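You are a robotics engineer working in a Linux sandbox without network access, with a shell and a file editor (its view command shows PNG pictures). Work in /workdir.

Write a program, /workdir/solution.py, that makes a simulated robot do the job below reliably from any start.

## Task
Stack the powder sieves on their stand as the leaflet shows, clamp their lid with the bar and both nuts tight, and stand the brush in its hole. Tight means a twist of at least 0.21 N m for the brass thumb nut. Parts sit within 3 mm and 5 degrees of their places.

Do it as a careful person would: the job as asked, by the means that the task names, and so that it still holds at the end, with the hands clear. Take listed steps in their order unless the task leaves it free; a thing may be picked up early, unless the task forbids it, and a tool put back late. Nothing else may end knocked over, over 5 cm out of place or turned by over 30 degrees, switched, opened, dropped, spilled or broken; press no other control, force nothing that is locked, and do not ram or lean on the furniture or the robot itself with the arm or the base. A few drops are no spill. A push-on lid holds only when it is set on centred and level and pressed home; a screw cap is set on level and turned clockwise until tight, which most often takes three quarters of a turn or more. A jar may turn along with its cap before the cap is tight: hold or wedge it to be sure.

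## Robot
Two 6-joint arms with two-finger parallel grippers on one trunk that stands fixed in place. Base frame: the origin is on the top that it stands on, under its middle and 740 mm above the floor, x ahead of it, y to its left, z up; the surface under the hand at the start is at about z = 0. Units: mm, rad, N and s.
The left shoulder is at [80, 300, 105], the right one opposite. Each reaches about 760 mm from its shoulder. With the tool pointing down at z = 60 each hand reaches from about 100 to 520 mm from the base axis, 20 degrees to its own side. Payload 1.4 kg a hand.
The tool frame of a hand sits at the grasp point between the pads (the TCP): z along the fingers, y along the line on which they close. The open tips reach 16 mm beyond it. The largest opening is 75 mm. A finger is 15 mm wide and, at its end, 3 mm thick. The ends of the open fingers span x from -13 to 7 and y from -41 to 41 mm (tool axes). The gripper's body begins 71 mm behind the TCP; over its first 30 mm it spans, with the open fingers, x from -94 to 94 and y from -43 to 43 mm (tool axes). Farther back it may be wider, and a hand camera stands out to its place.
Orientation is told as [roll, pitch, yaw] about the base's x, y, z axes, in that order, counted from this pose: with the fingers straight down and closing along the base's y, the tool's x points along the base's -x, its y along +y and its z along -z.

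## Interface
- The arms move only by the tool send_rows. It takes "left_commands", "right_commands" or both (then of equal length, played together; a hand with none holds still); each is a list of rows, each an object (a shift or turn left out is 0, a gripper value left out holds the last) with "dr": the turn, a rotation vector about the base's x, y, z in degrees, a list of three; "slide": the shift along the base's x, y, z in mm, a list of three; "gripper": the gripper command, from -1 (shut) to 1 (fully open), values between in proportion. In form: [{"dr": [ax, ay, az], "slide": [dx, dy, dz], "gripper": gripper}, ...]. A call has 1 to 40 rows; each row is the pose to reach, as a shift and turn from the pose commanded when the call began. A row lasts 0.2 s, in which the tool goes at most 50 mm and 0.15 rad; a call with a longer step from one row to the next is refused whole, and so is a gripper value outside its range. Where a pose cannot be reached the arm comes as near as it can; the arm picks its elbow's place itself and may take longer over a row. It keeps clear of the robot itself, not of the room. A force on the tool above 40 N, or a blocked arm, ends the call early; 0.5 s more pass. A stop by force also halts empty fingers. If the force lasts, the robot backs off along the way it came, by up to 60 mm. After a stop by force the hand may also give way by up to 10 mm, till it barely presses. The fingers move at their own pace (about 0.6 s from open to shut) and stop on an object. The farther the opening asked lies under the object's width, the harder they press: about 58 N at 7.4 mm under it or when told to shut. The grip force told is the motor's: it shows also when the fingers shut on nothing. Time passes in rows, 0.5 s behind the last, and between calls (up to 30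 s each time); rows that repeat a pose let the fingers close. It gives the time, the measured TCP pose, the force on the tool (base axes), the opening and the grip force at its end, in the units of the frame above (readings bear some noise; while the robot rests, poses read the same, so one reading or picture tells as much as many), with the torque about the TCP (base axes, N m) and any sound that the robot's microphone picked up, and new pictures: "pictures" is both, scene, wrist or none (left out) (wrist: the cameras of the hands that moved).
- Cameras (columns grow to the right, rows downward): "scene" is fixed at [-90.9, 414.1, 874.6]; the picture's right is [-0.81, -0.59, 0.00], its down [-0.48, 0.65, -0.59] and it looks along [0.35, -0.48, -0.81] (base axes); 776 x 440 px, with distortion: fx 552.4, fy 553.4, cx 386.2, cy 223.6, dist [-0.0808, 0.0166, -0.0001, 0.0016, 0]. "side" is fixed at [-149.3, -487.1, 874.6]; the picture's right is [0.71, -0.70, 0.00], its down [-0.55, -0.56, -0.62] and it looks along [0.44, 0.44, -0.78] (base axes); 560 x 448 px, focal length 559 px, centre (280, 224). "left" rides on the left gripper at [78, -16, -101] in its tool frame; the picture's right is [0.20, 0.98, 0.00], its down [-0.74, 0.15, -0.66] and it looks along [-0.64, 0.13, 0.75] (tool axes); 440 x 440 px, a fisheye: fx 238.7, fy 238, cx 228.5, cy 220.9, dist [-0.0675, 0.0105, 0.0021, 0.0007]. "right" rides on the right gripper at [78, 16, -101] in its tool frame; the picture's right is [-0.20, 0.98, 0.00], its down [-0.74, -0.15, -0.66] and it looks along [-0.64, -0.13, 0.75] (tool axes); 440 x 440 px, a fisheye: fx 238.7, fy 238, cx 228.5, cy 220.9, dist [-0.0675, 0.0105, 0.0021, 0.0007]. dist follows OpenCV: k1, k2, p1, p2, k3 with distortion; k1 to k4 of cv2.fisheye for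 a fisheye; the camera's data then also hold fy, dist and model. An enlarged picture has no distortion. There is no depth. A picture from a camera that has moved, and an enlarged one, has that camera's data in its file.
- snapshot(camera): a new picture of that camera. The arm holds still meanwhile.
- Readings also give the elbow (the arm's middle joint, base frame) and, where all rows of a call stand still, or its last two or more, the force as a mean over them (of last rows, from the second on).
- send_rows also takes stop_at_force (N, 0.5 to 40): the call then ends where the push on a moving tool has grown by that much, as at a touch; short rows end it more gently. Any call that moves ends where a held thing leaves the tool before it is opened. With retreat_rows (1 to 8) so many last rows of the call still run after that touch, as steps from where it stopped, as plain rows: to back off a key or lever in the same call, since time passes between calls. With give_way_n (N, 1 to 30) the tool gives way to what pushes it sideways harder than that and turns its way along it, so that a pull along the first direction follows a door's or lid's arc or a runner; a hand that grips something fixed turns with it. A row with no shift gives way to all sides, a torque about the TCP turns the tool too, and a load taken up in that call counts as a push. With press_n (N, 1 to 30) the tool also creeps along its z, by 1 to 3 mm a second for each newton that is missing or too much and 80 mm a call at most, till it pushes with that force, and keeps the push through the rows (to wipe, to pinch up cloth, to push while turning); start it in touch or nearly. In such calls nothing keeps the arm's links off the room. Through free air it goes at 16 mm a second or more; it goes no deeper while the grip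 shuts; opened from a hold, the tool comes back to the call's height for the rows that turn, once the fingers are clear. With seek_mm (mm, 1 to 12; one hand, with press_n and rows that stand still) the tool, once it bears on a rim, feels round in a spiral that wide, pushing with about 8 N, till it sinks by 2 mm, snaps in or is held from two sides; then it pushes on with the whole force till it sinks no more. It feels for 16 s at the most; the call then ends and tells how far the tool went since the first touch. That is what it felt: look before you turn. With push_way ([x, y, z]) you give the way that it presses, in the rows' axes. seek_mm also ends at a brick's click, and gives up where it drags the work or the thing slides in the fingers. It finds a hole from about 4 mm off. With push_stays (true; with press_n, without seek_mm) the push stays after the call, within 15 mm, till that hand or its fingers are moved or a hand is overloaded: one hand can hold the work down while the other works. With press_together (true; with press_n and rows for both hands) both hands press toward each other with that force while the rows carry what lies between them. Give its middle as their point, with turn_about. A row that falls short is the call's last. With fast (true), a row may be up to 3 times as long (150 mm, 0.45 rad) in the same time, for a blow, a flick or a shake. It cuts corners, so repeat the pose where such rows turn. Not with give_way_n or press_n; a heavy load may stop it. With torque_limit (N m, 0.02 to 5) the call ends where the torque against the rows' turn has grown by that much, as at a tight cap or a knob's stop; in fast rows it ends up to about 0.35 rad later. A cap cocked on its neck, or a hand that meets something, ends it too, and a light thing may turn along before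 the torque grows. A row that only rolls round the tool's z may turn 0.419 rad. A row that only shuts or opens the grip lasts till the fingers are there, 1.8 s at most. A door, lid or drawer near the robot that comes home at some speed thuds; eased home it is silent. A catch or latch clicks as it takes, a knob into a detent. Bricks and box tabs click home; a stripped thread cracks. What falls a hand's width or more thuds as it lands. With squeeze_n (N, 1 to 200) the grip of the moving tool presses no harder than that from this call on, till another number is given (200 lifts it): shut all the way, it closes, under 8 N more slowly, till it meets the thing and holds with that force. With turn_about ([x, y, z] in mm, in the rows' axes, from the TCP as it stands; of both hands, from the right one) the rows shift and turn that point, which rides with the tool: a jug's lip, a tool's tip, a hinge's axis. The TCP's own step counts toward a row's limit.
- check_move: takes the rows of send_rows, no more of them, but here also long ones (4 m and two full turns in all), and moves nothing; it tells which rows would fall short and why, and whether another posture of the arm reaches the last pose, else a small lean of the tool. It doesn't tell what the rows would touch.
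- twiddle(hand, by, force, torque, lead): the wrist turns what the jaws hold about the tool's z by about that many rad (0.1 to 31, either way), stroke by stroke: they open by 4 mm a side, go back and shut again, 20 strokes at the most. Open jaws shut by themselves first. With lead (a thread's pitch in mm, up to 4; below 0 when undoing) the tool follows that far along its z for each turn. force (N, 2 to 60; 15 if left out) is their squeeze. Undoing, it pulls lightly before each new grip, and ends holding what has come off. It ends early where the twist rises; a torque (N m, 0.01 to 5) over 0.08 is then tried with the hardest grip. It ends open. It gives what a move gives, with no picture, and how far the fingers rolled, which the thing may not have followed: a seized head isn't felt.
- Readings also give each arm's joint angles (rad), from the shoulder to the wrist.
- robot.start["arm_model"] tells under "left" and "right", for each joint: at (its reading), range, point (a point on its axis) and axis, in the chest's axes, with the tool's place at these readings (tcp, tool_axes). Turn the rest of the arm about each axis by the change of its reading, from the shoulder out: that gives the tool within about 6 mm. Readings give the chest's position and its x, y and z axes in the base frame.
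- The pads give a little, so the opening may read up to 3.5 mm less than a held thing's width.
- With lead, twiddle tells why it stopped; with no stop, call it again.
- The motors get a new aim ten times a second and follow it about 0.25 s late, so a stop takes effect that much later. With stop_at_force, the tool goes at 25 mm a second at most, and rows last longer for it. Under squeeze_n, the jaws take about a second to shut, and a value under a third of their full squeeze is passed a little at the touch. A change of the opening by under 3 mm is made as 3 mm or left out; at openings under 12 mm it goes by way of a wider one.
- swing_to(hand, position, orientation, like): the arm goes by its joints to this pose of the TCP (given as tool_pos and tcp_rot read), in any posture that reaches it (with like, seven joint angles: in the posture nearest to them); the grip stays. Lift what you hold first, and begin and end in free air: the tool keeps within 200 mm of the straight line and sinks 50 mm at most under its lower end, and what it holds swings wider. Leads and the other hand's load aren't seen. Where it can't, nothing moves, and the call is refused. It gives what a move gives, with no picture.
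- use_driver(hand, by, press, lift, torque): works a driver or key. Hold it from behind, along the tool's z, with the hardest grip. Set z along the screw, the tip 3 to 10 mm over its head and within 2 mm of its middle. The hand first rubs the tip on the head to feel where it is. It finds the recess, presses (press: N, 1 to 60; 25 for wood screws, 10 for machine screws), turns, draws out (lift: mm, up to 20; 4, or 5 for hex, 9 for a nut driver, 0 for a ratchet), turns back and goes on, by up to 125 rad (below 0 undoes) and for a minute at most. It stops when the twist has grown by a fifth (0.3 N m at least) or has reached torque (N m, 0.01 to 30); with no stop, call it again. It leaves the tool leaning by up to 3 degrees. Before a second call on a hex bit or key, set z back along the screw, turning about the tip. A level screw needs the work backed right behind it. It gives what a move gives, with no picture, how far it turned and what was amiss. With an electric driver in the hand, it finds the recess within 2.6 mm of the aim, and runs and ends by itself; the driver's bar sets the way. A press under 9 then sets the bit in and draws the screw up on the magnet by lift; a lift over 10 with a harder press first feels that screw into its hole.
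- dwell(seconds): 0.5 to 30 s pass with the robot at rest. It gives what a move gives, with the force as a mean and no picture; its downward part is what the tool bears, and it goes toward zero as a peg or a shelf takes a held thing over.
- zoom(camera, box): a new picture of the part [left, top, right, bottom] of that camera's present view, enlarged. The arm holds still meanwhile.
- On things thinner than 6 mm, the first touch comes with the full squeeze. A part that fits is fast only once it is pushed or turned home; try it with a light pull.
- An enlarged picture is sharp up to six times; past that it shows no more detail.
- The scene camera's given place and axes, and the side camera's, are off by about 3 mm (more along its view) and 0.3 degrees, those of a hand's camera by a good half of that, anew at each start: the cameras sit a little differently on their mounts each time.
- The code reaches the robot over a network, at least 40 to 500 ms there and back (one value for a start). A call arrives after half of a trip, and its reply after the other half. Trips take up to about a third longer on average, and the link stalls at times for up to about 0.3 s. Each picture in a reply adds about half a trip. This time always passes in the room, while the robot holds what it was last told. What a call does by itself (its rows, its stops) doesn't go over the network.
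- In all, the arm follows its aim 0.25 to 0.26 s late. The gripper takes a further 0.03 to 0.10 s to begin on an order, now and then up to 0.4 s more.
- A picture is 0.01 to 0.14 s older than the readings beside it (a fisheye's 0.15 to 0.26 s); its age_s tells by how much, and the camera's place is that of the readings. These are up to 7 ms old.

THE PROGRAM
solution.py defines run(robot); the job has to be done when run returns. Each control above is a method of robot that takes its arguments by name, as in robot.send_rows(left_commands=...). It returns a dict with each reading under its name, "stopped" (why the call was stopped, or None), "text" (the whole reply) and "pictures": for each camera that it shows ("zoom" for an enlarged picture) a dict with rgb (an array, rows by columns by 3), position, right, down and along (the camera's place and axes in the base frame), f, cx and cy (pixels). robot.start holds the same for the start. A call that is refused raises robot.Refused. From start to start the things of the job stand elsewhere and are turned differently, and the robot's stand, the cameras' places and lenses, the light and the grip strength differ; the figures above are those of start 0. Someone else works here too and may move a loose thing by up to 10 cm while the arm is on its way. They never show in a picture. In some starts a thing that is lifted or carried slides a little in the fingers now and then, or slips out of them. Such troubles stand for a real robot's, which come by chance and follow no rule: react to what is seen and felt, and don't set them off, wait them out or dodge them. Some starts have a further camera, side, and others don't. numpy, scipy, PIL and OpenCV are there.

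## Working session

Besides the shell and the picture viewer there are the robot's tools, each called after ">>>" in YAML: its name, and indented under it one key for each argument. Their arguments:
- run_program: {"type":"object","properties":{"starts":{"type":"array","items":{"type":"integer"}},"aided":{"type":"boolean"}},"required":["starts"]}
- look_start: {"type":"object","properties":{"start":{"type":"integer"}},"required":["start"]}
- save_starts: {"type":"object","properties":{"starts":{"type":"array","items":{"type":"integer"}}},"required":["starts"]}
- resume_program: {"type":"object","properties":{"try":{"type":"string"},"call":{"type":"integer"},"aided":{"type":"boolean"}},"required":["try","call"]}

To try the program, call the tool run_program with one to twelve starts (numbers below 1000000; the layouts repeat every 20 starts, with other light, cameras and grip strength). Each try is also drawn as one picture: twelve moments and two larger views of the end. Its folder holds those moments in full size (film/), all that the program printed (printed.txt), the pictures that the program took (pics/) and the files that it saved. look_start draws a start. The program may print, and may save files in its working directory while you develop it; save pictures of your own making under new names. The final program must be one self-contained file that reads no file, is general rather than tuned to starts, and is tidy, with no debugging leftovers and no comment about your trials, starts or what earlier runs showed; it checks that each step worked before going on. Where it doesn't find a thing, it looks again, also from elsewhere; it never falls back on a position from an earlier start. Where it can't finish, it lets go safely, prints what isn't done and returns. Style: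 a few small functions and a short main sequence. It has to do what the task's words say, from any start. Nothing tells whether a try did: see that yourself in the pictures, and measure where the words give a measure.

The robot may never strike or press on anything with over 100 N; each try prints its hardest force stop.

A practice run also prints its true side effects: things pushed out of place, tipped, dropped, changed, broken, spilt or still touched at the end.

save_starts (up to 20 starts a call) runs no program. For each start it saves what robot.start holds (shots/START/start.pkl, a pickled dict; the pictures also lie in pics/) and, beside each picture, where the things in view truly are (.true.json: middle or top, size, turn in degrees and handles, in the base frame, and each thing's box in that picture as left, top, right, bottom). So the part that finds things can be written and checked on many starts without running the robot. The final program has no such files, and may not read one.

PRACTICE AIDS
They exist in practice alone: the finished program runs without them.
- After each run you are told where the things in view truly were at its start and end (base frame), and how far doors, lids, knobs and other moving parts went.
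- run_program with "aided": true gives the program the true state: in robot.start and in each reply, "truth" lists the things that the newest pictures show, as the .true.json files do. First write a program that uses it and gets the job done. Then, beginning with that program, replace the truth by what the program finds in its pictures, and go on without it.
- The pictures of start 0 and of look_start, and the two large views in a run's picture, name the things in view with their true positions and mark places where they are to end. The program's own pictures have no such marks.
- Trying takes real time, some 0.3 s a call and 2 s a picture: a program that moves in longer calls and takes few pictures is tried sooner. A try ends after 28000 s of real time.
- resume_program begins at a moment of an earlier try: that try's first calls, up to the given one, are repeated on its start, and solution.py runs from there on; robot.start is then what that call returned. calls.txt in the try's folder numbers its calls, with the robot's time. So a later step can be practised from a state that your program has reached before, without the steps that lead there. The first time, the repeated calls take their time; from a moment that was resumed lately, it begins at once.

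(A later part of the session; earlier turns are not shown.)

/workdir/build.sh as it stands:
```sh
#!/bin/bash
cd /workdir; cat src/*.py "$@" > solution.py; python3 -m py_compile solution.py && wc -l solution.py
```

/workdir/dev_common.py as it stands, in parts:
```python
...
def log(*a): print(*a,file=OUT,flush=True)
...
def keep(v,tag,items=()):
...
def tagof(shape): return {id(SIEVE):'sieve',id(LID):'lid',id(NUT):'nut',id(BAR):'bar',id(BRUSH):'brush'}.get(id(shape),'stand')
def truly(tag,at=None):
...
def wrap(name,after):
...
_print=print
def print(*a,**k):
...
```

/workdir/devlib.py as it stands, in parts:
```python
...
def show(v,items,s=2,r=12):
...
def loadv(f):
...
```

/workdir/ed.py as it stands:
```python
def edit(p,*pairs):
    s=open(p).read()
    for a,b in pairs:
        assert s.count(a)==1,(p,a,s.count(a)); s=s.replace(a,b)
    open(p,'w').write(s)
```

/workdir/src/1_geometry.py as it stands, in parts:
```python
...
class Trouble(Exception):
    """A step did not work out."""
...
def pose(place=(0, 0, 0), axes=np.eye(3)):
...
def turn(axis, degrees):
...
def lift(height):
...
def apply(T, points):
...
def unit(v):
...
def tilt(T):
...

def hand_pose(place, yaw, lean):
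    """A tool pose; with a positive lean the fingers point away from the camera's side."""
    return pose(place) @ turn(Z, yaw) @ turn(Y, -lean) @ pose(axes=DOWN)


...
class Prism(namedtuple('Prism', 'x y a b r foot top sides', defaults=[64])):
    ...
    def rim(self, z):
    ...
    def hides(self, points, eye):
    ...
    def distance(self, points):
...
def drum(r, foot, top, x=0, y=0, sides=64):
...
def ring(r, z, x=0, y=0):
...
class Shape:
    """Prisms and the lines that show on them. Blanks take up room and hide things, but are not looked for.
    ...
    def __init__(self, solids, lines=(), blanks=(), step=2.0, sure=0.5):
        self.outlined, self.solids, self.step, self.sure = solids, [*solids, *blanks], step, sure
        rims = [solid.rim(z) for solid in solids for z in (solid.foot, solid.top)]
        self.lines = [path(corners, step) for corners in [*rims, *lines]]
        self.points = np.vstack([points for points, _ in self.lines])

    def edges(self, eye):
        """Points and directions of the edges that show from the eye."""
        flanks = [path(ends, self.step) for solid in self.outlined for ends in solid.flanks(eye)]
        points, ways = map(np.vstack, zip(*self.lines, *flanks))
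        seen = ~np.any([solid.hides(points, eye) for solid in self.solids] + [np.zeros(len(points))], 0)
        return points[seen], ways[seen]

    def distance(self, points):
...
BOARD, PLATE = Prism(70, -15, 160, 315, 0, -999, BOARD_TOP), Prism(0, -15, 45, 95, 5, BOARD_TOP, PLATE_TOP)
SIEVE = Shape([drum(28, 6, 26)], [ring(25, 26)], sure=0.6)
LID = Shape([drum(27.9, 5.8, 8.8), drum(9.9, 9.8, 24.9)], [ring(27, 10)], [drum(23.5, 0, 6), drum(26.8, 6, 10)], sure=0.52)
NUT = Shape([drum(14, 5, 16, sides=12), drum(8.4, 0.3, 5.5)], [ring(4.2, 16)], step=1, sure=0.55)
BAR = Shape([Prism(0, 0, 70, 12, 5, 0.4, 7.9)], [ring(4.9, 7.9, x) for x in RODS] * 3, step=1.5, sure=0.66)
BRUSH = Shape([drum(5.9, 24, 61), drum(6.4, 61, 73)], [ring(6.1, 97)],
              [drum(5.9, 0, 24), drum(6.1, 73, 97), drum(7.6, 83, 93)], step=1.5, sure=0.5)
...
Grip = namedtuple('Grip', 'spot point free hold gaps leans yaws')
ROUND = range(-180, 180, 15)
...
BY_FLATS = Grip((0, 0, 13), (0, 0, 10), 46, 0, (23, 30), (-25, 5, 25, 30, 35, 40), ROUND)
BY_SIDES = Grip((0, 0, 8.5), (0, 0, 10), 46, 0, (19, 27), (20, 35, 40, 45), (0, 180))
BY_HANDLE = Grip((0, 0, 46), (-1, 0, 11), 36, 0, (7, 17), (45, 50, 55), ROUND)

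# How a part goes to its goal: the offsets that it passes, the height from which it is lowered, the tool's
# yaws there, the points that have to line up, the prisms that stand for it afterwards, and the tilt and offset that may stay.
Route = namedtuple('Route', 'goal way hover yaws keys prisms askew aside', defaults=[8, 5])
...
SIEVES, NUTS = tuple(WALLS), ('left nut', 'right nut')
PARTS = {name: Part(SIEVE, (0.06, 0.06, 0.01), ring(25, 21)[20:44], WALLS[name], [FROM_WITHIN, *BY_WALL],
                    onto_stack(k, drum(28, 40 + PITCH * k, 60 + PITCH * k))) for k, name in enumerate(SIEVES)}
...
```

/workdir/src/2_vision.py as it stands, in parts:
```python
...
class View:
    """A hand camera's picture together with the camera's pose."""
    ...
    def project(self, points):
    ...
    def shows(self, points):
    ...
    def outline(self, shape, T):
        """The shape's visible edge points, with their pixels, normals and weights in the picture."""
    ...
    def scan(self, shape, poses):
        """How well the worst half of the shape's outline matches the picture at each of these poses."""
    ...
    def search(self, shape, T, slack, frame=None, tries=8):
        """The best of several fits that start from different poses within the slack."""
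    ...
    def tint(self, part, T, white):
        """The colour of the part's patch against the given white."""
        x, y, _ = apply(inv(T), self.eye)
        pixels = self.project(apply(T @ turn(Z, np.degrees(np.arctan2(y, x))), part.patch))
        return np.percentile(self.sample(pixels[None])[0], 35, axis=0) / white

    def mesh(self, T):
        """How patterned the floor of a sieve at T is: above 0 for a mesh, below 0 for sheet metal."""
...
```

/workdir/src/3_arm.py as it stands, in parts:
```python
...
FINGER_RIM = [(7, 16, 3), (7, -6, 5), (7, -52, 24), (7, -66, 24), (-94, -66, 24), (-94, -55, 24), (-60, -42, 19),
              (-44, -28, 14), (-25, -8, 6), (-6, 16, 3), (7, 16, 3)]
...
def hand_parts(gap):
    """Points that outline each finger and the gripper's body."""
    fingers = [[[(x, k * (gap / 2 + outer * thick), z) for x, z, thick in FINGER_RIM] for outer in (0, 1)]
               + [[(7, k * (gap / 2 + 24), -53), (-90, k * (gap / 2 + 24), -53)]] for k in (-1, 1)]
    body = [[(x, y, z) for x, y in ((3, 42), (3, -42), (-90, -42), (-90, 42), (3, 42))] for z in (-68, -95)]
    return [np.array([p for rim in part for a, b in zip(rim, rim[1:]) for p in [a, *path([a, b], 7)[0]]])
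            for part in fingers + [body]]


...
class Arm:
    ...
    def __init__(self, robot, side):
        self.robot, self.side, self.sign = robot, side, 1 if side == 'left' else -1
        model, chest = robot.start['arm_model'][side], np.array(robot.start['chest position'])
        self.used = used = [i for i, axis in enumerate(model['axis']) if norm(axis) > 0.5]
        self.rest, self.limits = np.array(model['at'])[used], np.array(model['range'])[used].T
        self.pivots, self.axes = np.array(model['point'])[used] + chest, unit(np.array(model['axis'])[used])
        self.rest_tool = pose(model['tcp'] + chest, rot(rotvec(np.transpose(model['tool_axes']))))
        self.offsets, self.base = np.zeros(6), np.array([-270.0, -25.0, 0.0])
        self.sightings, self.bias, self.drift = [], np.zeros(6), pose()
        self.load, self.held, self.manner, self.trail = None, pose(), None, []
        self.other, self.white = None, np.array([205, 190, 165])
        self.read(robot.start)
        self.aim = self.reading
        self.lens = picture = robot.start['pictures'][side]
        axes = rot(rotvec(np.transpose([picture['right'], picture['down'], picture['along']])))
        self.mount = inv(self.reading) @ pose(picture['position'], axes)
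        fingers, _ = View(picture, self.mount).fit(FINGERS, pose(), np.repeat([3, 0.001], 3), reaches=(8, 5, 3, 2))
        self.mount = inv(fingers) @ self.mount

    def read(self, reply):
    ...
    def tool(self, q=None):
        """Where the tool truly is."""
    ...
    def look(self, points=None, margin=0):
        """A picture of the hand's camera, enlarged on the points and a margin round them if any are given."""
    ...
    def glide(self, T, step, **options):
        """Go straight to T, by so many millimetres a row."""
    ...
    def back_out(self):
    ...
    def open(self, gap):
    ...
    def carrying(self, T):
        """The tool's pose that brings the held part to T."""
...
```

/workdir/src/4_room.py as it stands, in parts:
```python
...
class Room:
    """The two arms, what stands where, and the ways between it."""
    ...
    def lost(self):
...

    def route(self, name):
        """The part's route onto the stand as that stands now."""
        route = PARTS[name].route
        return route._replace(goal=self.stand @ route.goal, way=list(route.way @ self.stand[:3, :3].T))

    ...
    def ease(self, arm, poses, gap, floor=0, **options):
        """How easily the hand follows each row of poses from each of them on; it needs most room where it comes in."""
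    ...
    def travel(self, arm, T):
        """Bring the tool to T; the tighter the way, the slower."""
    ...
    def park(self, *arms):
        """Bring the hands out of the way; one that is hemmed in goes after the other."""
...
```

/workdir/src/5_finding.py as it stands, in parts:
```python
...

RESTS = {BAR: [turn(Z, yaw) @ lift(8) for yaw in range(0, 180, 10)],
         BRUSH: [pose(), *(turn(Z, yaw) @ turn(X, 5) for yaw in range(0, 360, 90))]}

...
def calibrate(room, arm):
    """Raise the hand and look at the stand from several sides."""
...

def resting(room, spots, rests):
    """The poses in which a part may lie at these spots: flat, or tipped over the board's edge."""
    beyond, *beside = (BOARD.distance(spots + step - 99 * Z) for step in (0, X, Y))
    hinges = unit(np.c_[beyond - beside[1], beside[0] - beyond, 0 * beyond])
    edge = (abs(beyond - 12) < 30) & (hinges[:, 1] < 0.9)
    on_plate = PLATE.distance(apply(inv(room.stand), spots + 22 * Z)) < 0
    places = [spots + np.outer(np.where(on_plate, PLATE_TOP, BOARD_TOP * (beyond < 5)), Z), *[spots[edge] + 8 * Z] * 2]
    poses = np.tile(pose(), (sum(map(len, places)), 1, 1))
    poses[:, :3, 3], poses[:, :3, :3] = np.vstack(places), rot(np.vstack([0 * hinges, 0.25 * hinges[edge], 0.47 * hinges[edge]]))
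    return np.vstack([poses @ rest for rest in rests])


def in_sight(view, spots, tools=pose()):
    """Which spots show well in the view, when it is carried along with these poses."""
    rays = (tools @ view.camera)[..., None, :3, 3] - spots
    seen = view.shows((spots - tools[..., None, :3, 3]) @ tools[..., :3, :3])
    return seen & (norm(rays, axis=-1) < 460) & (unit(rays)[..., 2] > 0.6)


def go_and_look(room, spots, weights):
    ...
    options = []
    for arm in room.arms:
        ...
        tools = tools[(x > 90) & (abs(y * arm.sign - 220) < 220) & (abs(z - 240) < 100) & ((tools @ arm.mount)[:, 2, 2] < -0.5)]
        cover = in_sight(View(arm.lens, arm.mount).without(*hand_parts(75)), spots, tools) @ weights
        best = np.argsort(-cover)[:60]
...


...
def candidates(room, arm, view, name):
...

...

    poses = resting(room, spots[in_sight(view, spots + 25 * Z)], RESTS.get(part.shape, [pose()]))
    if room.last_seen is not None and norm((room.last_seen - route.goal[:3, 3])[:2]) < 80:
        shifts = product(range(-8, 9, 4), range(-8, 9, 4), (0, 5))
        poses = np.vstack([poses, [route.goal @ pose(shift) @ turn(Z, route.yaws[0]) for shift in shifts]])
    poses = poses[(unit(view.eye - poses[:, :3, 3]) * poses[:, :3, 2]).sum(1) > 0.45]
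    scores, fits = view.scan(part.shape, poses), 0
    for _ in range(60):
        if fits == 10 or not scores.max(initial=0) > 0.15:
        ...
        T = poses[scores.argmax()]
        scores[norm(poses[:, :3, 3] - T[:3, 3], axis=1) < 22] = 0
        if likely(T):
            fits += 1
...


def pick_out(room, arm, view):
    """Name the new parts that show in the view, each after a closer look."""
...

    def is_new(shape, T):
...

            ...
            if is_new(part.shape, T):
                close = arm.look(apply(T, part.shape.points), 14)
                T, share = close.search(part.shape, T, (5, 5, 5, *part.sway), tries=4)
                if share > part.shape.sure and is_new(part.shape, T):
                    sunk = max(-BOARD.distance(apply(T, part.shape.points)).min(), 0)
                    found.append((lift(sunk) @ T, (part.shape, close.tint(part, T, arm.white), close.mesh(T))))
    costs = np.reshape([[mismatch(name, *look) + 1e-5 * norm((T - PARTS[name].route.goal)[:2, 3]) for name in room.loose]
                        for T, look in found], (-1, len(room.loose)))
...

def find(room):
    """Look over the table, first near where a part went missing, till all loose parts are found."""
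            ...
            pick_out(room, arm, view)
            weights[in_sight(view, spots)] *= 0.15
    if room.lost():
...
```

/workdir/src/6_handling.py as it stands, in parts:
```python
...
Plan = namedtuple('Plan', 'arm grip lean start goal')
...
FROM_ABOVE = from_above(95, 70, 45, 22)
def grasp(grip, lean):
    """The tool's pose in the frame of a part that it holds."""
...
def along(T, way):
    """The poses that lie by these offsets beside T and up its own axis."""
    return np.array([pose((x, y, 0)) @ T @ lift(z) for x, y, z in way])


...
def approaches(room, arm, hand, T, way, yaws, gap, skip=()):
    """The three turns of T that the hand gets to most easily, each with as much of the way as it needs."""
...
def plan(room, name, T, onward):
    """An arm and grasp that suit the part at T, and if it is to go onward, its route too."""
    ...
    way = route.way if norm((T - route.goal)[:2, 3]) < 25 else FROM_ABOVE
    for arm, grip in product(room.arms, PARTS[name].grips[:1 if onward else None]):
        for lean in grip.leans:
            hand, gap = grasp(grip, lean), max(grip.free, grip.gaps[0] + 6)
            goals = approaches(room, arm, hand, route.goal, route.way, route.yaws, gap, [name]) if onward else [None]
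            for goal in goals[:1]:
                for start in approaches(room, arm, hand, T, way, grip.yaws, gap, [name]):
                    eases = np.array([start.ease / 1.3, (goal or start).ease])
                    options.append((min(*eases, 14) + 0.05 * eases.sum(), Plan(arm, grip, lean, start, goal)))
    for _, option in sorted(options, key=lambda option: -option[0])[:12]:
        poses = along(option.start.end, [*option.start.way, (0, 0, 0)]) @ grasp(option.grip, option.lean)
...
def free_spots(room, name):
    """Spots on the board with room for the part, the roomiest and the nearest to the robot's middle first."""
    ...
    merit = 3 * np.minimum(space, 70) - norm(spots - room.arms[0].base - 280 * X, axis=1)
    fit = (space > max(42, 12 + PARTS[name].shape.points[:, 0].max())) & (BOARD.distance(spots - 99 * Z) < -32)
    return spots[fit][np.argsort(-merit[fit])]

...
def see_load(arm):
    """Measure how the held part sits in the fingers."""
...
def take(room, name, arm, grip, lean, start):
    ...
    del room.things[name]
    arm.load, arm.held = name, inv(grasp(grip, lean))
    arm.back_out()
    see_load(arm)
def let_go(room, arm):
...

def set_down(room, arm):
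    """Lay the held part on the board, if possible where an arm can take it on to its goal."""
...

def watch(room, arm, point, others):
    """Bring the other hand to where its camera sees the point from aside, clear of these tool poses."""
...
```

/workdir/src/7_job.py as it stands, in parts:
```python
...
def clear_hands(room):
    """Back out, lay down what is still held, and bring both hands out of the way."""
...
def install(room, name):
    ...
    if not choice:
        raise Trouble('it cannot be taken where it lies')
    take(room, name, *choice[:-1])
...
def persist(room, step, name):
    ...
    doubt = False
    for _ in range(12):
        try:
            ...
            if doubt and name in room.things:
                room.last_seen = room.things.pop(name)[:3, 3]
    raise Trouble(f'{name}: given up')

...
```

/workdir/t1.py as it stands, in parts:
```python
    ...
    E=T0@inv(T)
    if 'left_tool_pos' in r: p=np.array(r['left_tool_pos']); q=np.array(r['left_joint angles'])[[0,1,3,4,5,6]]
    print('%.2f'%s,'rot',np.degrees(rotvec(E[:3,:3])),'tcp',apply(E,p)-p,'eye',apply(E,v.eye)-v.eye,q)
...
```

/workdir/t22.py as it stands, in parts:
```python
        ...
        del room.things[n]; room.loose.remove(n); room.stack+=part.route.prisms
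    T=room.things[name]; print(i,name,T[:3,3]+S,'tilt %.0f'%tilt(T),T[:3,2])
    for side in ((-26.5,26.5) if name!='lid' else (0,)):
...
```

View /workdir/v/a.png

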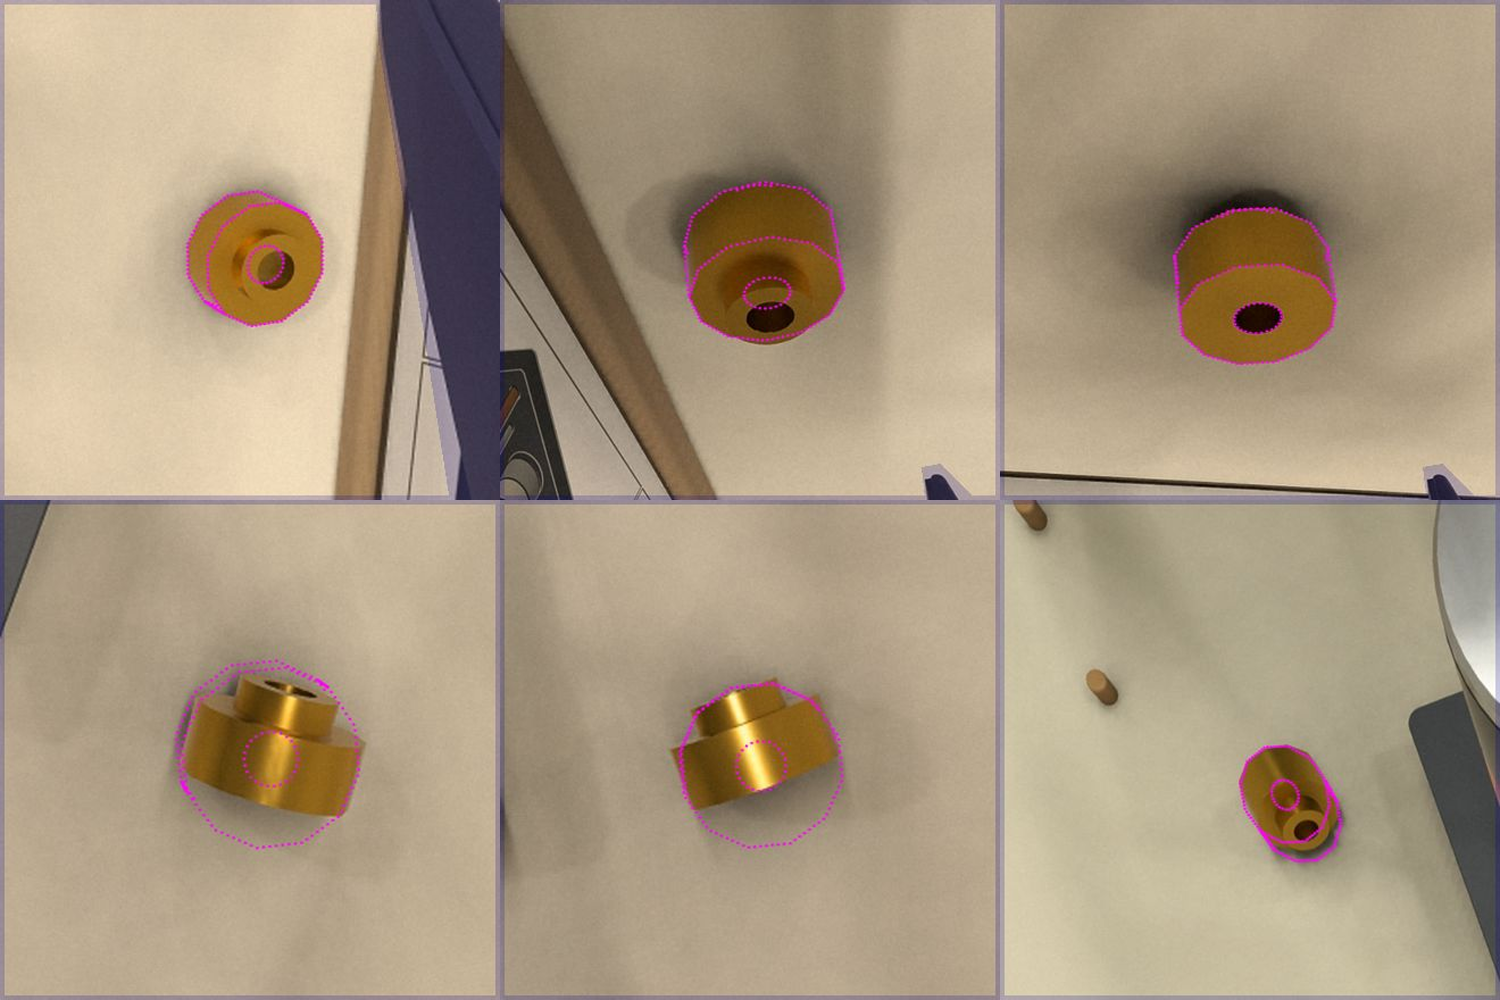

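```bash
cd /workdir; python3 - <<'E'
from ed import edit
edit('src/1_geometry.py',
("""def hand_pose(""",'''def fallen(T):
    return tilt(T) > 45


def hand_pose('''),
("""        self.points = np.vstack([points for points, _ in self.lines])
""","""        self.points = np.vstack([points for points, _ in self.lines])
        self.hull = np.array([solid.rim(z)[::2] for solid in self.solids for z in (solid.foot, solid.top)])
"""),
)
s=open('src/1_geometry.py').read()
a=s.index("        self.hull = np.array"); b=s.index("    def edges(self, eye):")
s=s[:a]+'''
    def footing(self, T):
        """The spot under its middle on which it rests at this pose."""
        hull = apply(T, np.vstack([solid.rim(z)[1:] for solid in self.solids for z in (solid.foot, solid.top)]))
        return np.r_[(hull.min(0) + hull.max(0))[:2] / 2, hull[:, 2].min()]

    def lying(self, degrees):
        """Its pose when it is tipped over by so much and rests on the origin."""
        return pose(-self.footing(turn(Y, degrees))) @ turn(Y, degrees)

'''+s[b:]
open('src/1_geometry.py','w').write(s)
edit('src/1_geometry.py',
('''        """Points and directions of the edges that show from the eye."""''','''        """Points and directions of the edges that show from the eye; its sole shows from below alone."""'''),
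("""        seen = ~np.any([solid.hides(points, eye) for solid in self.solids] + [np.zeros(len(points))], 0)
""","""        seen = ~np.any([solid.hides(points, eye) for solid in self.solids] + [(points[:, 2] <= 0) & (eye[2] > 0)], 0)
"""),
("""SIEVE = Shape([drum(28, 6, 26)], [ring(25, 26)], sure=0.6)""","""SIEVE = Shape([drum(28, 6, 26)], [ring(25, 26), ring(23.5, 0)], [drum(23.5, 0, 6)], sure=0.6)"""),
("""[ring(27, 10)], [drum(23.5, 0, 6)""","""[ring(27, 10), ring(23.5, 0)], [drum(23.5, 0, 6)"""),
("""[ring(4.2, 16)], step=1""","""[ring(4.2, 16), ring(4.2, 0)], step=1"""),
("""
# How a part goes to its goal""","""
# The tilts at which a fallen part comes to rest, and the grip that turns it back, whose leans count from the vertical.
TIPPING = (-35, -15, 0, 20, 45)
ACROSS = Grip((0, 0, 9), (0, 0, 7), 75, 0, (50, 60), TIPPING, ROUND)
FALLS = {SIEVE: ((90, 180), ACROSS), LID: ((140, 180), ACROSS), BAR: ((), BY_SIDES),
         NUT: ((90, 180), BY_FLATS._replace(spot=(0, 0, 7), point=(0, 0, 11), leans=TIPPING)),
         BRUSH: ((90,), BY_HANDLE._replace(point=(0, 0, 12), leans=(10,)))}

# How a part goes to its goal"""),
)
edit('src/2_vision.py',
("""        x, y, _ = apply(inv(T), self.eye)
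        pixels = self.project(apply(T @ turn(Z, np.degrees(np.arctan2(y, x))), part.patch))
""","""        x, y, z = apply(inv(T), self.eye)
        pixels = self.project(apply(T @ turn(Z, np.degrees(np.arctan2(y, x)) + 180 * (z < 60)), part.patch))
"""))
edit('src/3_arm.py',
("""    fingers = [[[(x, k * (gap / 2 + outer * thick), z) for x, z, thick in FINGER_RIM] for outer in (0, 1)]
""","""    rims = [(0, FINGER_RIM), (1, FINGER_RIM), (0.33, FINGER_RIM[5:8]), (0.67, FINGER_RIM[5:8])]
    fingers = [[[(x, k * (gap / 2 + outer * thick), z) for x, z, thick in rim] for outer, rim in rims]
"""),
("""self.load, self.held, self.manner, self.trail = None, pose(), None, []""","""self.load, self.held, self.manner, self.lean, self.trail = None, pose(), None, 0, []"""))
edit('src/5_finding.py',
('''def resting(room, spots, rests):
    """The poses in which a part may lie at these spots: flat, or tipped over the board's edge."""''',
'''def rests(shape, may_have_fallen):
    """The ways in which a part may rest on a level top."""
    tilts = FALLS[shape][0] if may_have_fallen else ()
    return UPRIGHT.get(shape, [pose()]) + [turn(Z, yaw) @ shape.lying(degrees) for degrees in tilts
                                           for yaw in (range(0, 360, 15) if degrees < 180 else [0])]


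def supports(room, spots):
    """The frames on which a part may rest at these spots: level, or tipped over the board's edge."""'''),
("""RESTS = {BAR: [turn(Z, yaw) @ lift(8) for yaw in range(0, 180, 10)],
         BRUSH""","""UPRIGHT = {BAR: [turn(Z, yaw) @ lift(8) for yaw in range(0, 180, 10)],
           BRUSH"""),
("""    return np.vstack([poses @ rest for rest in rests])
""","""    return poses
"""),
("""    poses = resting(room, spots[in_sight(view, spots + 25 * Z)], RESTS.get(part.shape, [pose()]))
""","""    frames = supports(room, spots[in_sight(view, spots + 25 * Z)])
    frames = frames[(unit(view.eye - frames[:, :3, 3]) * frames[:, :3, 2]).sum(1) > 0.45]
    poses = np.vstack([frames @ rest for rest in rests(part.shape, room.last_seen is not None)])
"""),
("""    poses = poses[(unit(view.eye - poses[:, :3, 3]) * poses[:, :3, 2]).sum(1) > 0.45]
    scores, fits = view.scan(part.shape, poses), 0
""","""    scores, middles, fits = view.scan(part.shape, poses), poses[:, :3] @ np.r_[part.shape.points.mean(0), 1], 0
"""),
("""        scores[norm(poses[:, :3, 3] - T[:3, 3], axis=1) < 22] = 0
""","""        scores[norm(middles - middles[scores.argmax()], axis=1) < 22] = 0
"""),
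('''def pick_out(room, arm, view):''','''def inspect(room, arm, part, T):
    """A closer look at a part that seems to lie at T; gives its pose, the share that is found, and its looks."""
    shape, slack, guesses = part.shape, (5, 5, 5, *part.sway), [T]
    if room.last_seen is not None and FALLS[shape][0]:
        guesses += [pose(shape.footing(T)) @ rest for rest in rests(shape, True)]
    view = arm.look(np.vstack([apply(guess, shape.points) for guess in guesses]), 14)
    T, share = max((view.search(shape, guess, slack, tries=4 * (guess is T)) for guess in guesses), key=lambda found: found[1])
    sunk = max(-BOARD.distance(apply(T, shape.points)).min(), 0)
    return lift(sunk) @ T, share, (shape, view.tint(part, T, arm.white), view.mesh(T))


def pick_out(room, arm, view):'''),
("""                close = arm.look(apply(T, part.shape.points), 14)
                T, share = close.search(part.shape, T, (5, 5, 5, *part.sway), tries=4)
                if share > part.shape.sure and is_new(part.shape, T):
                    sunk = max(-BOARD.distance(apply(T, part.shape.points)).min(), 0)
                    found.append((lift(sunk) @ T, (part.shape, close.tint(part, T, arm.white), close.mesh(T))))
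""","""                T, share, look = inspect(room, arm, part, T)
                if share > part.shape.sure and is_new(part.shape, T):
                    found.append((T, look))
"""))
edit('src/6_handling.py',
('''    """The poses that lie by these offsets beside T and up its own axis."""
    return np.array([pose((x, y, 0)) @ T @ lift(z) for x, y, z in way])
''','''    """The poses that lie by these offsets beside T and up its own axis, or straight up if it has fallen."""
    up = Z if fallen(T) else T[:3, 2]
    return np.array([pose((x, y, 0) + z * up) @ T for x, y, z in way])


def grasps(part, T, onward):
    """The grips and leans that are worth trying on a part at T."""
    if onward or not fallen(T):
        return [(grip, lean) for grip in part.grips[:1 if onward else None] for lean in grip.leans]
    grip = FALLS[part.shape][1]
    return [(grip, side * tilt(T) + lean) for side in (-1, 1) for lean in grip.leans]


def least_tilt(grip, lean):
    """How near to upright a part that is held like this can be set down."""
    return min((lean - other for other in grip.leans), key=abs)
'''),
("""    for arm, grip in product(room.arms, PARTS[name].grips[:1 if onward else None]):
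        for lean in grip.leans:
            hand, gap = grasp(grip, lean), max(grip.free, grip.gaps[0] + 6)
            goals = approaches(room, arm, hand, route.goal, route.way, route.yaws, gap, [name]) if onward else [None]
            for goal in goals[:1]:
                for start in approaches(room, arm, hand, T, way, grip.yaws, gap, [name]):
                    eases = np.array([start.ease / 1.3, (goal or start).ease])
                    options.append((min(*eases, 14) + 0.05 * eases.sum(), Plan(arm, grip, lean, start, goal)))
""","""    for arm, (grip, lean) in product(room.arms, grasps(PARTS[name], T, onward)):
        hand, gap = grasp(grip, lean), max(grip.free, grip.gaps[0] + 6)
        goals = approaches(room, arm, hand, route.goal, route.way, route.yaws, gap, [name]) if onward else [None]
        for goal in goals[:1]:
            for start in approaches(room, arm, hand, T, way, grip.yaws, gap, [name]):
                eases = np.array([start.ease / 1.3, (goal or start).ease])
                merit = min(*eases, 14) + 0.05 * eases.sum() - 0.2 * abs(least_tilt(grip, lean))
                options.append((merit, Plan(arm, grip, lean, start, goal)))
"""),
("""    fit = (space > max(42, 12 + PARTS[name].shape.points[:, 0].max())) & (BOARD.distance(spots - 99 * Z) < -32)
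""","""    size = np.ptp(PARTS[name].shape.points, axis=0).max()
    fit = (space > max(42, 12 + size / 2)) & (BOARD.distance(spots - 99 * Z) < -32)
"""),
("""    arm.load, arm.held = name, inv(grasp(grip, lean))
""","""    arm.load, arm.held, arm.lean = name, inv(grasp(grip, lean)), lean
"""),
)
s=open('src/6_handling.py').read()
a=s.index("def set_down("); b=s.index("def watch(")
s=s[:a]+'''def lay(room, arm, way):
    """Lower the held part along this way and let go, if it gets to the end; one that is left tilted is looked for anew."""
    name = arm.load
    room.travel(arm, arm.carrying(way[0]))
    see_load(arm)
    arm.trail = list(arm.carrying(way[:-1]))
    arm.glide(arm.carrying(lift(-6) @ way[-1]), 4, stop_at_force=8)
    if (arm.tool() @ arm.held - way[-1])[2, 3] > 7:
        return arm.back_out()
    let_go(room, arm)
    if tilt(way[-1]) > 1:
        room.miss(name)


def set_down(room, arm):
    """Lay the held part on the board, as upright as may be, and if possible where an arm can take it on to its goal."""
    name, grip, tried = arm.load, arm.manner, []
    rest = PARTS[name].shape.lying(least_tilt(grip, arm.lean))
    for choosy, spot in product((True, False), free_spots(room, name)[:20]):
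        for _, end, way in approaches(room, arm, arm.carrying(rest), pose(spot), FROM_ABOVE, ROUND, grip.free, [name])[:1]:
            if all(norm(spot - other) > 80 for other in tried) and (not choosy or plan(room, name, end @ rest, True)):
                with suppress(NoWay):
                    lay(room, arm, along(end, [*way, (0, 0, 0)]) @ rest)
                    tried.append(spot)
            if not arm.load:
                return
    raise Trouble('there is no place to lay it down')


'''+s[b:]
open('src/6_handling.py','w').write(s)
edit('src/4_room.py',
('''    def route(self, name):''','''    def miss(self, name):
        """Take the part for lost."""
        self.last_seen = self.things.pop(name)[:3, 3]

    def route(self, name):'''))
edit('src/7_job.py',("""                room.last_seen = room.things.pop(name)[:3, 3]
""","""                room.miss(name)
"""),("for _ in range(12):","for _ in range(15):"))
E
cat > t40.py <<'E'
from devlib import *
import time
def test(f,shape,part):
    v=loadv(f); T=v.Ts[0]; slack=(5,5,5,*part.sway); t0=time.process_time()
    res=[v.search(shape,pose(shape.footing(T))@r,slack,tries=0) for r in rests(shape,True)]
    out={}
    for T2,s in res:
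        k=int(round(tilt(T2)/45)*45)
        if s>out.get(k,(0,0))[1]: out[k]=(T2,s)
    print(f,{k:round(s,2) for k,(T2,s) in out.items()},'%.1fs'%(time.process_time()-t0))
    return show(v,[(shape,max(out.values(),key=lambda x:x[1])[0])],1,8)
ims=[test('runs/035_start%s.pkl'%f,NUT,PARTS['left nut']) for f in '21/o232_rnut 21/o233_rnut 21/o226_rnut 27/o254_rnut 27/o260_rnut 27/o274_lnut'.split()]
for i,im in enumerate(ims): cv2.imwrite('v/t%d.png'%i,im)
E
python3 t40.py; python3 mont.py v/a.png 3 500 v/t[0-5].png
```

```text
runs/035_start21/o232_rnut.pkl {0: np.float64(0.71), 90: np.float64(0.28), 180: np.float64(0.62)} 1.2s
runs/035_start21/o233_rnut.pkl {0: np.float64(0.56), 90: np.float64(0.31), 180: np.float64(0.63)} 1.2s
runs/035_start21/o226_rnut.pkl {0: np.float64(0.8), 90: np.float64(0.37), 180: np.float64(0.33)} 1.2s
runs/035_start27/o254_rnut.pkl {0: np.float64(0.23), 90: np.float64(0.55), 180: np.float64(0.19)} 0.9s
runs/035_start27/o260_rnut.pkl {0: np.float64(0.23), 90: np.float64(0.56), 180: np.float64(0.22)} 1.1s
runs/035_start27/o274_lnut.pkl {0: np.float64(0.4), 90: np.float64(0.65), 180: np.float64(0.34)} 1.1s
```

View /workdir/v/a.png

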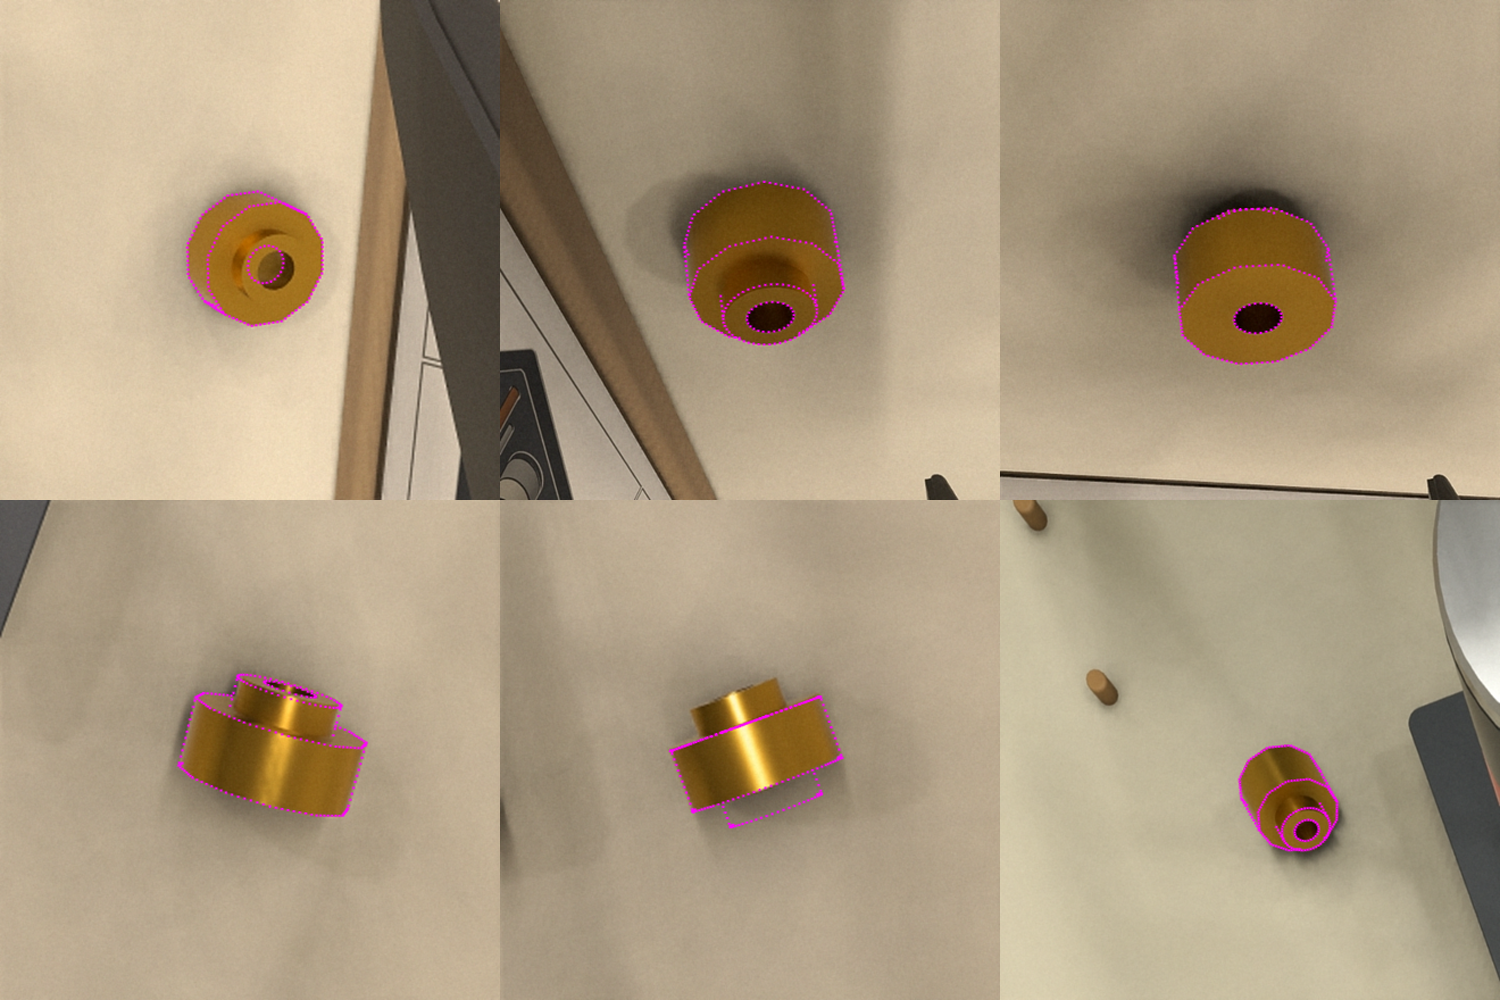

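```bash
cd /workdir; python3 - <<'E'
from ed import edit
edit('src/1_geometry.py',("drum(8.4, 0.3, 5.5)]","drum(8, 0.1, 5.5, sides=12)]"))
edit('src/5_finding.py',
('''def in_sight(view, spots, tools=pose()):
    """Which spots show well in the view, when it is carried along with these poses."""
    rays = (tools @ view.camera)[..., None, :3, 3] - spots
    seen = view.shows((spots - tools[..., None, :3, 3]) @ tools[..., :3, :3])
    return seen & (norm(rays, axis=-1) < 460) & (unit(rays)[..., 2] > 0.6)
''','''def in_sight(room, view, spots, tools=pose()):
    """Which spots show well in the view, when it is carried along with these poses.

    A part that may have fallen has to be seen at a slant, to tell which side is up.
    """
    rays = (tools @ view.camera)[..., None, :3, 3] - spots
    seen, steep = view.shows((spots - tools[..., None, :3, 3]) @ tools[..., :3, :3]), unit(rays)[..., 2]
    return seen & (norm(rays, axis=-1) < 460) & (steep > 0.6) & ((steep < 0.9) | (room.last_seen is None))
'''),
("cover = in_sight(View","cover = in_sight(room, View"),
("spots[in_sight(view, spots + 25 * Z)]","spots[in_sight(room, view, spots + 25 * Z)]"),
("weights[in_sight(view, spots)]","weights[in_sight(room, view, spots)]"),
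("""    T, share = max((view.search(shape, guess, slack, tries=4 * (guess is T)) for guess in guesses), key=lambda found: found[1])
""","""    fits = sorted((view.search(shape, guess, slack, tries=0) for guess in guesses), key=lambda found: -found[1])
    T, share = max((view.search(shape, T, slack, tries=4) for T, _ in fits[:6]),
                   key=lambda found: (found[1] - 0.25) * len(view.outline(shape, found[0])[0]))
"""))
E
cat > t40.py <<'E'
from devlib import *
import time
def test(f,shape,part):
    v=loadv(f); T=v.Ts[0]; slack=(5,5,5,*part.sway); t0=time.process_time()
    res=sorted([v.search(shape,pose(shape.footing(T))@r,slack,tries=0) for r in rests(shape,True)],key=lambda x:-x[1])
    res=[v.search(shape,T,slack,tries=4) for T,_ in res[:6]]
    sc=[(s-.25)*len(v.outline(shape,T)[0]) for T,s in res]
    print(f,[(int(tilt(T)),int(np.degrees(np.arctan2(T[1,2],T[0,2]))),float(round(s,2)),int(c)) for (T,s),c in zip(res,sc)],'%.1fs'%(time.process_time()-t0))
    return show(v,[(shape,res[np.argmax(sc)][0])],1,8)
ims=[test('runs/035_start%s.pkl'%f,NUT,PARTS['left nut']) for f in '21/o232_rnut 21/o233_rnut 21/o226_rnut 27/o254_rnut 27/o260_rnut 27/o274_lnut 27/o257_rnut 27/o282_lnut'.split()]
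for i,im in enumerate(ims): cv2.imwrite('v/t%d.png'%i,im)
E
python3 t40.py
```

```text
runs/035_start21/o232_rnut.pkl [(0, -91, 0.71, 83), (179, 5, 0.7, 107), (85, 134, 0.29, 8), (89, 154, 0.31, 12), (87, -171, 0.29, 7), (85, 165, 0.26, 2)] 1.9s
runs/035_start21/o233_rnut.pkl [(179, 71, 0.69, 103), (0, -114, 0.57, 58), (89, -91, 0.31, 11), (87, 94, 0.34, 20), (91, -175, 0.34, 19), (93, -79, 0.31, 10)] 1.8s
runs/035_start21/o226_rnut.pkl [(0, -156, 0.84, 109), (89, 104, 0.39, 30), (89, -75, 0.37, 27), (179, 19, 0.54, 66), (95, -163, 0.35, 18), (87, -60, 0.31, 12)] 1.8s
runs/035_start27/o254_rnut.pkl [(90, -81, 0.7, 100), (90, -81, 0.7, 100), (85, 97, 0.37, 25), (85, 99, 0.38, 28), (3, 167, 0.25, 0), (84, 2, 0.25, -1)] 1.9s
runs/035_start27/o260_rnut.pkl [(90, -81, 0.68, 97), (90, -81, 0.67, 96), (92, 97, 0.57, 72), (92, 97, 0.58, 75), (89, -172, 0.38, 29), (89, -171, 0.39, 32)] 1.6s
runs/035_start27/o274_lnut.pkl [(90, -81, 0.72, 111), (91, -81, 0.7, 108), (89, 98, 0.59, 64), (89, 98, 0.56, 59), (3, 163, 0.41, 28), (87, 7, 0.44, 43)] 1.7s
runs/035_start27/o257_rnut.pkl [(89, -81, 0.65, 88), (89, -81, 0.65, 87), (90, 98, 0.49, 52), (91, -175, 0.34, 19), (2, 5, 0.29, 7), (90, 97, 0.47, 49)] 1.9s
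runs/035_start27/o282_lnut.pkl [(90, -82, 0.73, 108), (90, -82, 0.73, 109), (89, 97, 0.54, 59), (86, 98, 0.5, 49), (3, -114, 0.3, 8), (85, 17, 0.28, 7)] 1.9s
```

```bash
cd /workdir; cat > dev_x.py <<'E'
wrap('inspect',lambda r,room,arm,part,T: log('  inspect',tagof(part.shape),r[0][:3,3],'t%.0f'%tilt(r[0]),'%.2f'%r[1],(r[2][1]*100).astype(int),'%.1f'%r[2][2],truly(tagof(part.shape),r[0][:3,3])))
_keep=keep
QUIET=[0]
_inspect=inspect
def inspect(room,arm,part,T):
    View.search=_search
    v=[]; l=arm.look; arm.look=lambda *a:(v.append(l(*a)),v[-1])[1]
    try: r=_inspect(room,arm,part,T)
    finally: View.search=_s; del arm.look
    log('  pic',keep(v[0],'insp'+tagof(part.shape),[(part.shape,r[0])]))
    return r
def drop(room,name,rng):
    global grasps
    clear_hands(room); find(room); room.park(*room.arms)
    old=grasps; part=PARTS[name]; g=FALLS[part.shape][1]
    if name!='brush': grasps=lambda part,T,onward:[(g,45),(g,-35)]
    try: ch=plan(room,name,room.things[name],False)
    finally: grasps=old
    ch=ch or plan(room,name,room.things[name],False)
    take(room,name,*ch[:-1]); arm=ch.arm
    for k in range(200):
        spots=free_spots(room,name)[:12]; spot=spots[rng.integers(len(spots))]
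        lean=(rng.uniform(-60,-25) if ch.lean>20 else rng.uniform(50,80)) if name!='brush' else rng.uniform(5,30)
        T=hand_pose(spot+Z*rng.uniform(90,170),rng.uniform(-100,100),lean)
        if room.ease(arm,T[None,None],arm.gap,floor=20)[0,0]>10:
            with suppress(NoWay):
                room.travel(arm,T); break
    log('DROP',name,'tilt %.0f'%tilt(arm.tool()@arm.held),(arm.tool()@arm.held)[:3,3])
    arm.grip(arm.manner.free); room.last_seen=arm.tool()[:3,3]; arm.load=None
    room.robot.dwell(seconds=2); room.robot.snapshot(camera='scene'); log('LANDED',name,truly(tagof(part.shape),room.last_seen*(1,1,0)))
def right(room,name):
    find(room); room.park(*room.arms); T=room.things[name]
    if not fallen(T): return True
    ch=plan(room,name,T,False)
    if not ch: raise Trouble('it cannot be taken where it lies')
    take(room,name,*ch[:-1])
_persist2=persist
def persist(room,step,name):
    n=[0]
    def st(room,name):
        n[0]+=1
        if n[0]>6: raise KeyError
        return step(room,name)
    _persist2(room,st,name)
def _run(robot):
    G['limit']=1300; rng=np.random.default_rng(int(abs(robot.start['left_tool_pos'][0])*10)+int(abs(G['S'][1])))
    room=G['room']=Room(robot)
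    for arm in room.arms: calibrate(room,arm)
    for name in ['left nut',SIEVES[rng.integers(7)],'lid','brush']:
        try:
            drop(room,name,rng)
            persist(room,install if name=='brush' else right,name)
        except (Trouble,KeyError) as e:
            log('FAILED',name,repr(e)); _print('FAILED',name,repr(e))
            if name in room.lost(): room.loose.remove(name)
E
./build.sh dev_common.py dev_x.py
```

```text
1515 solution.py
```

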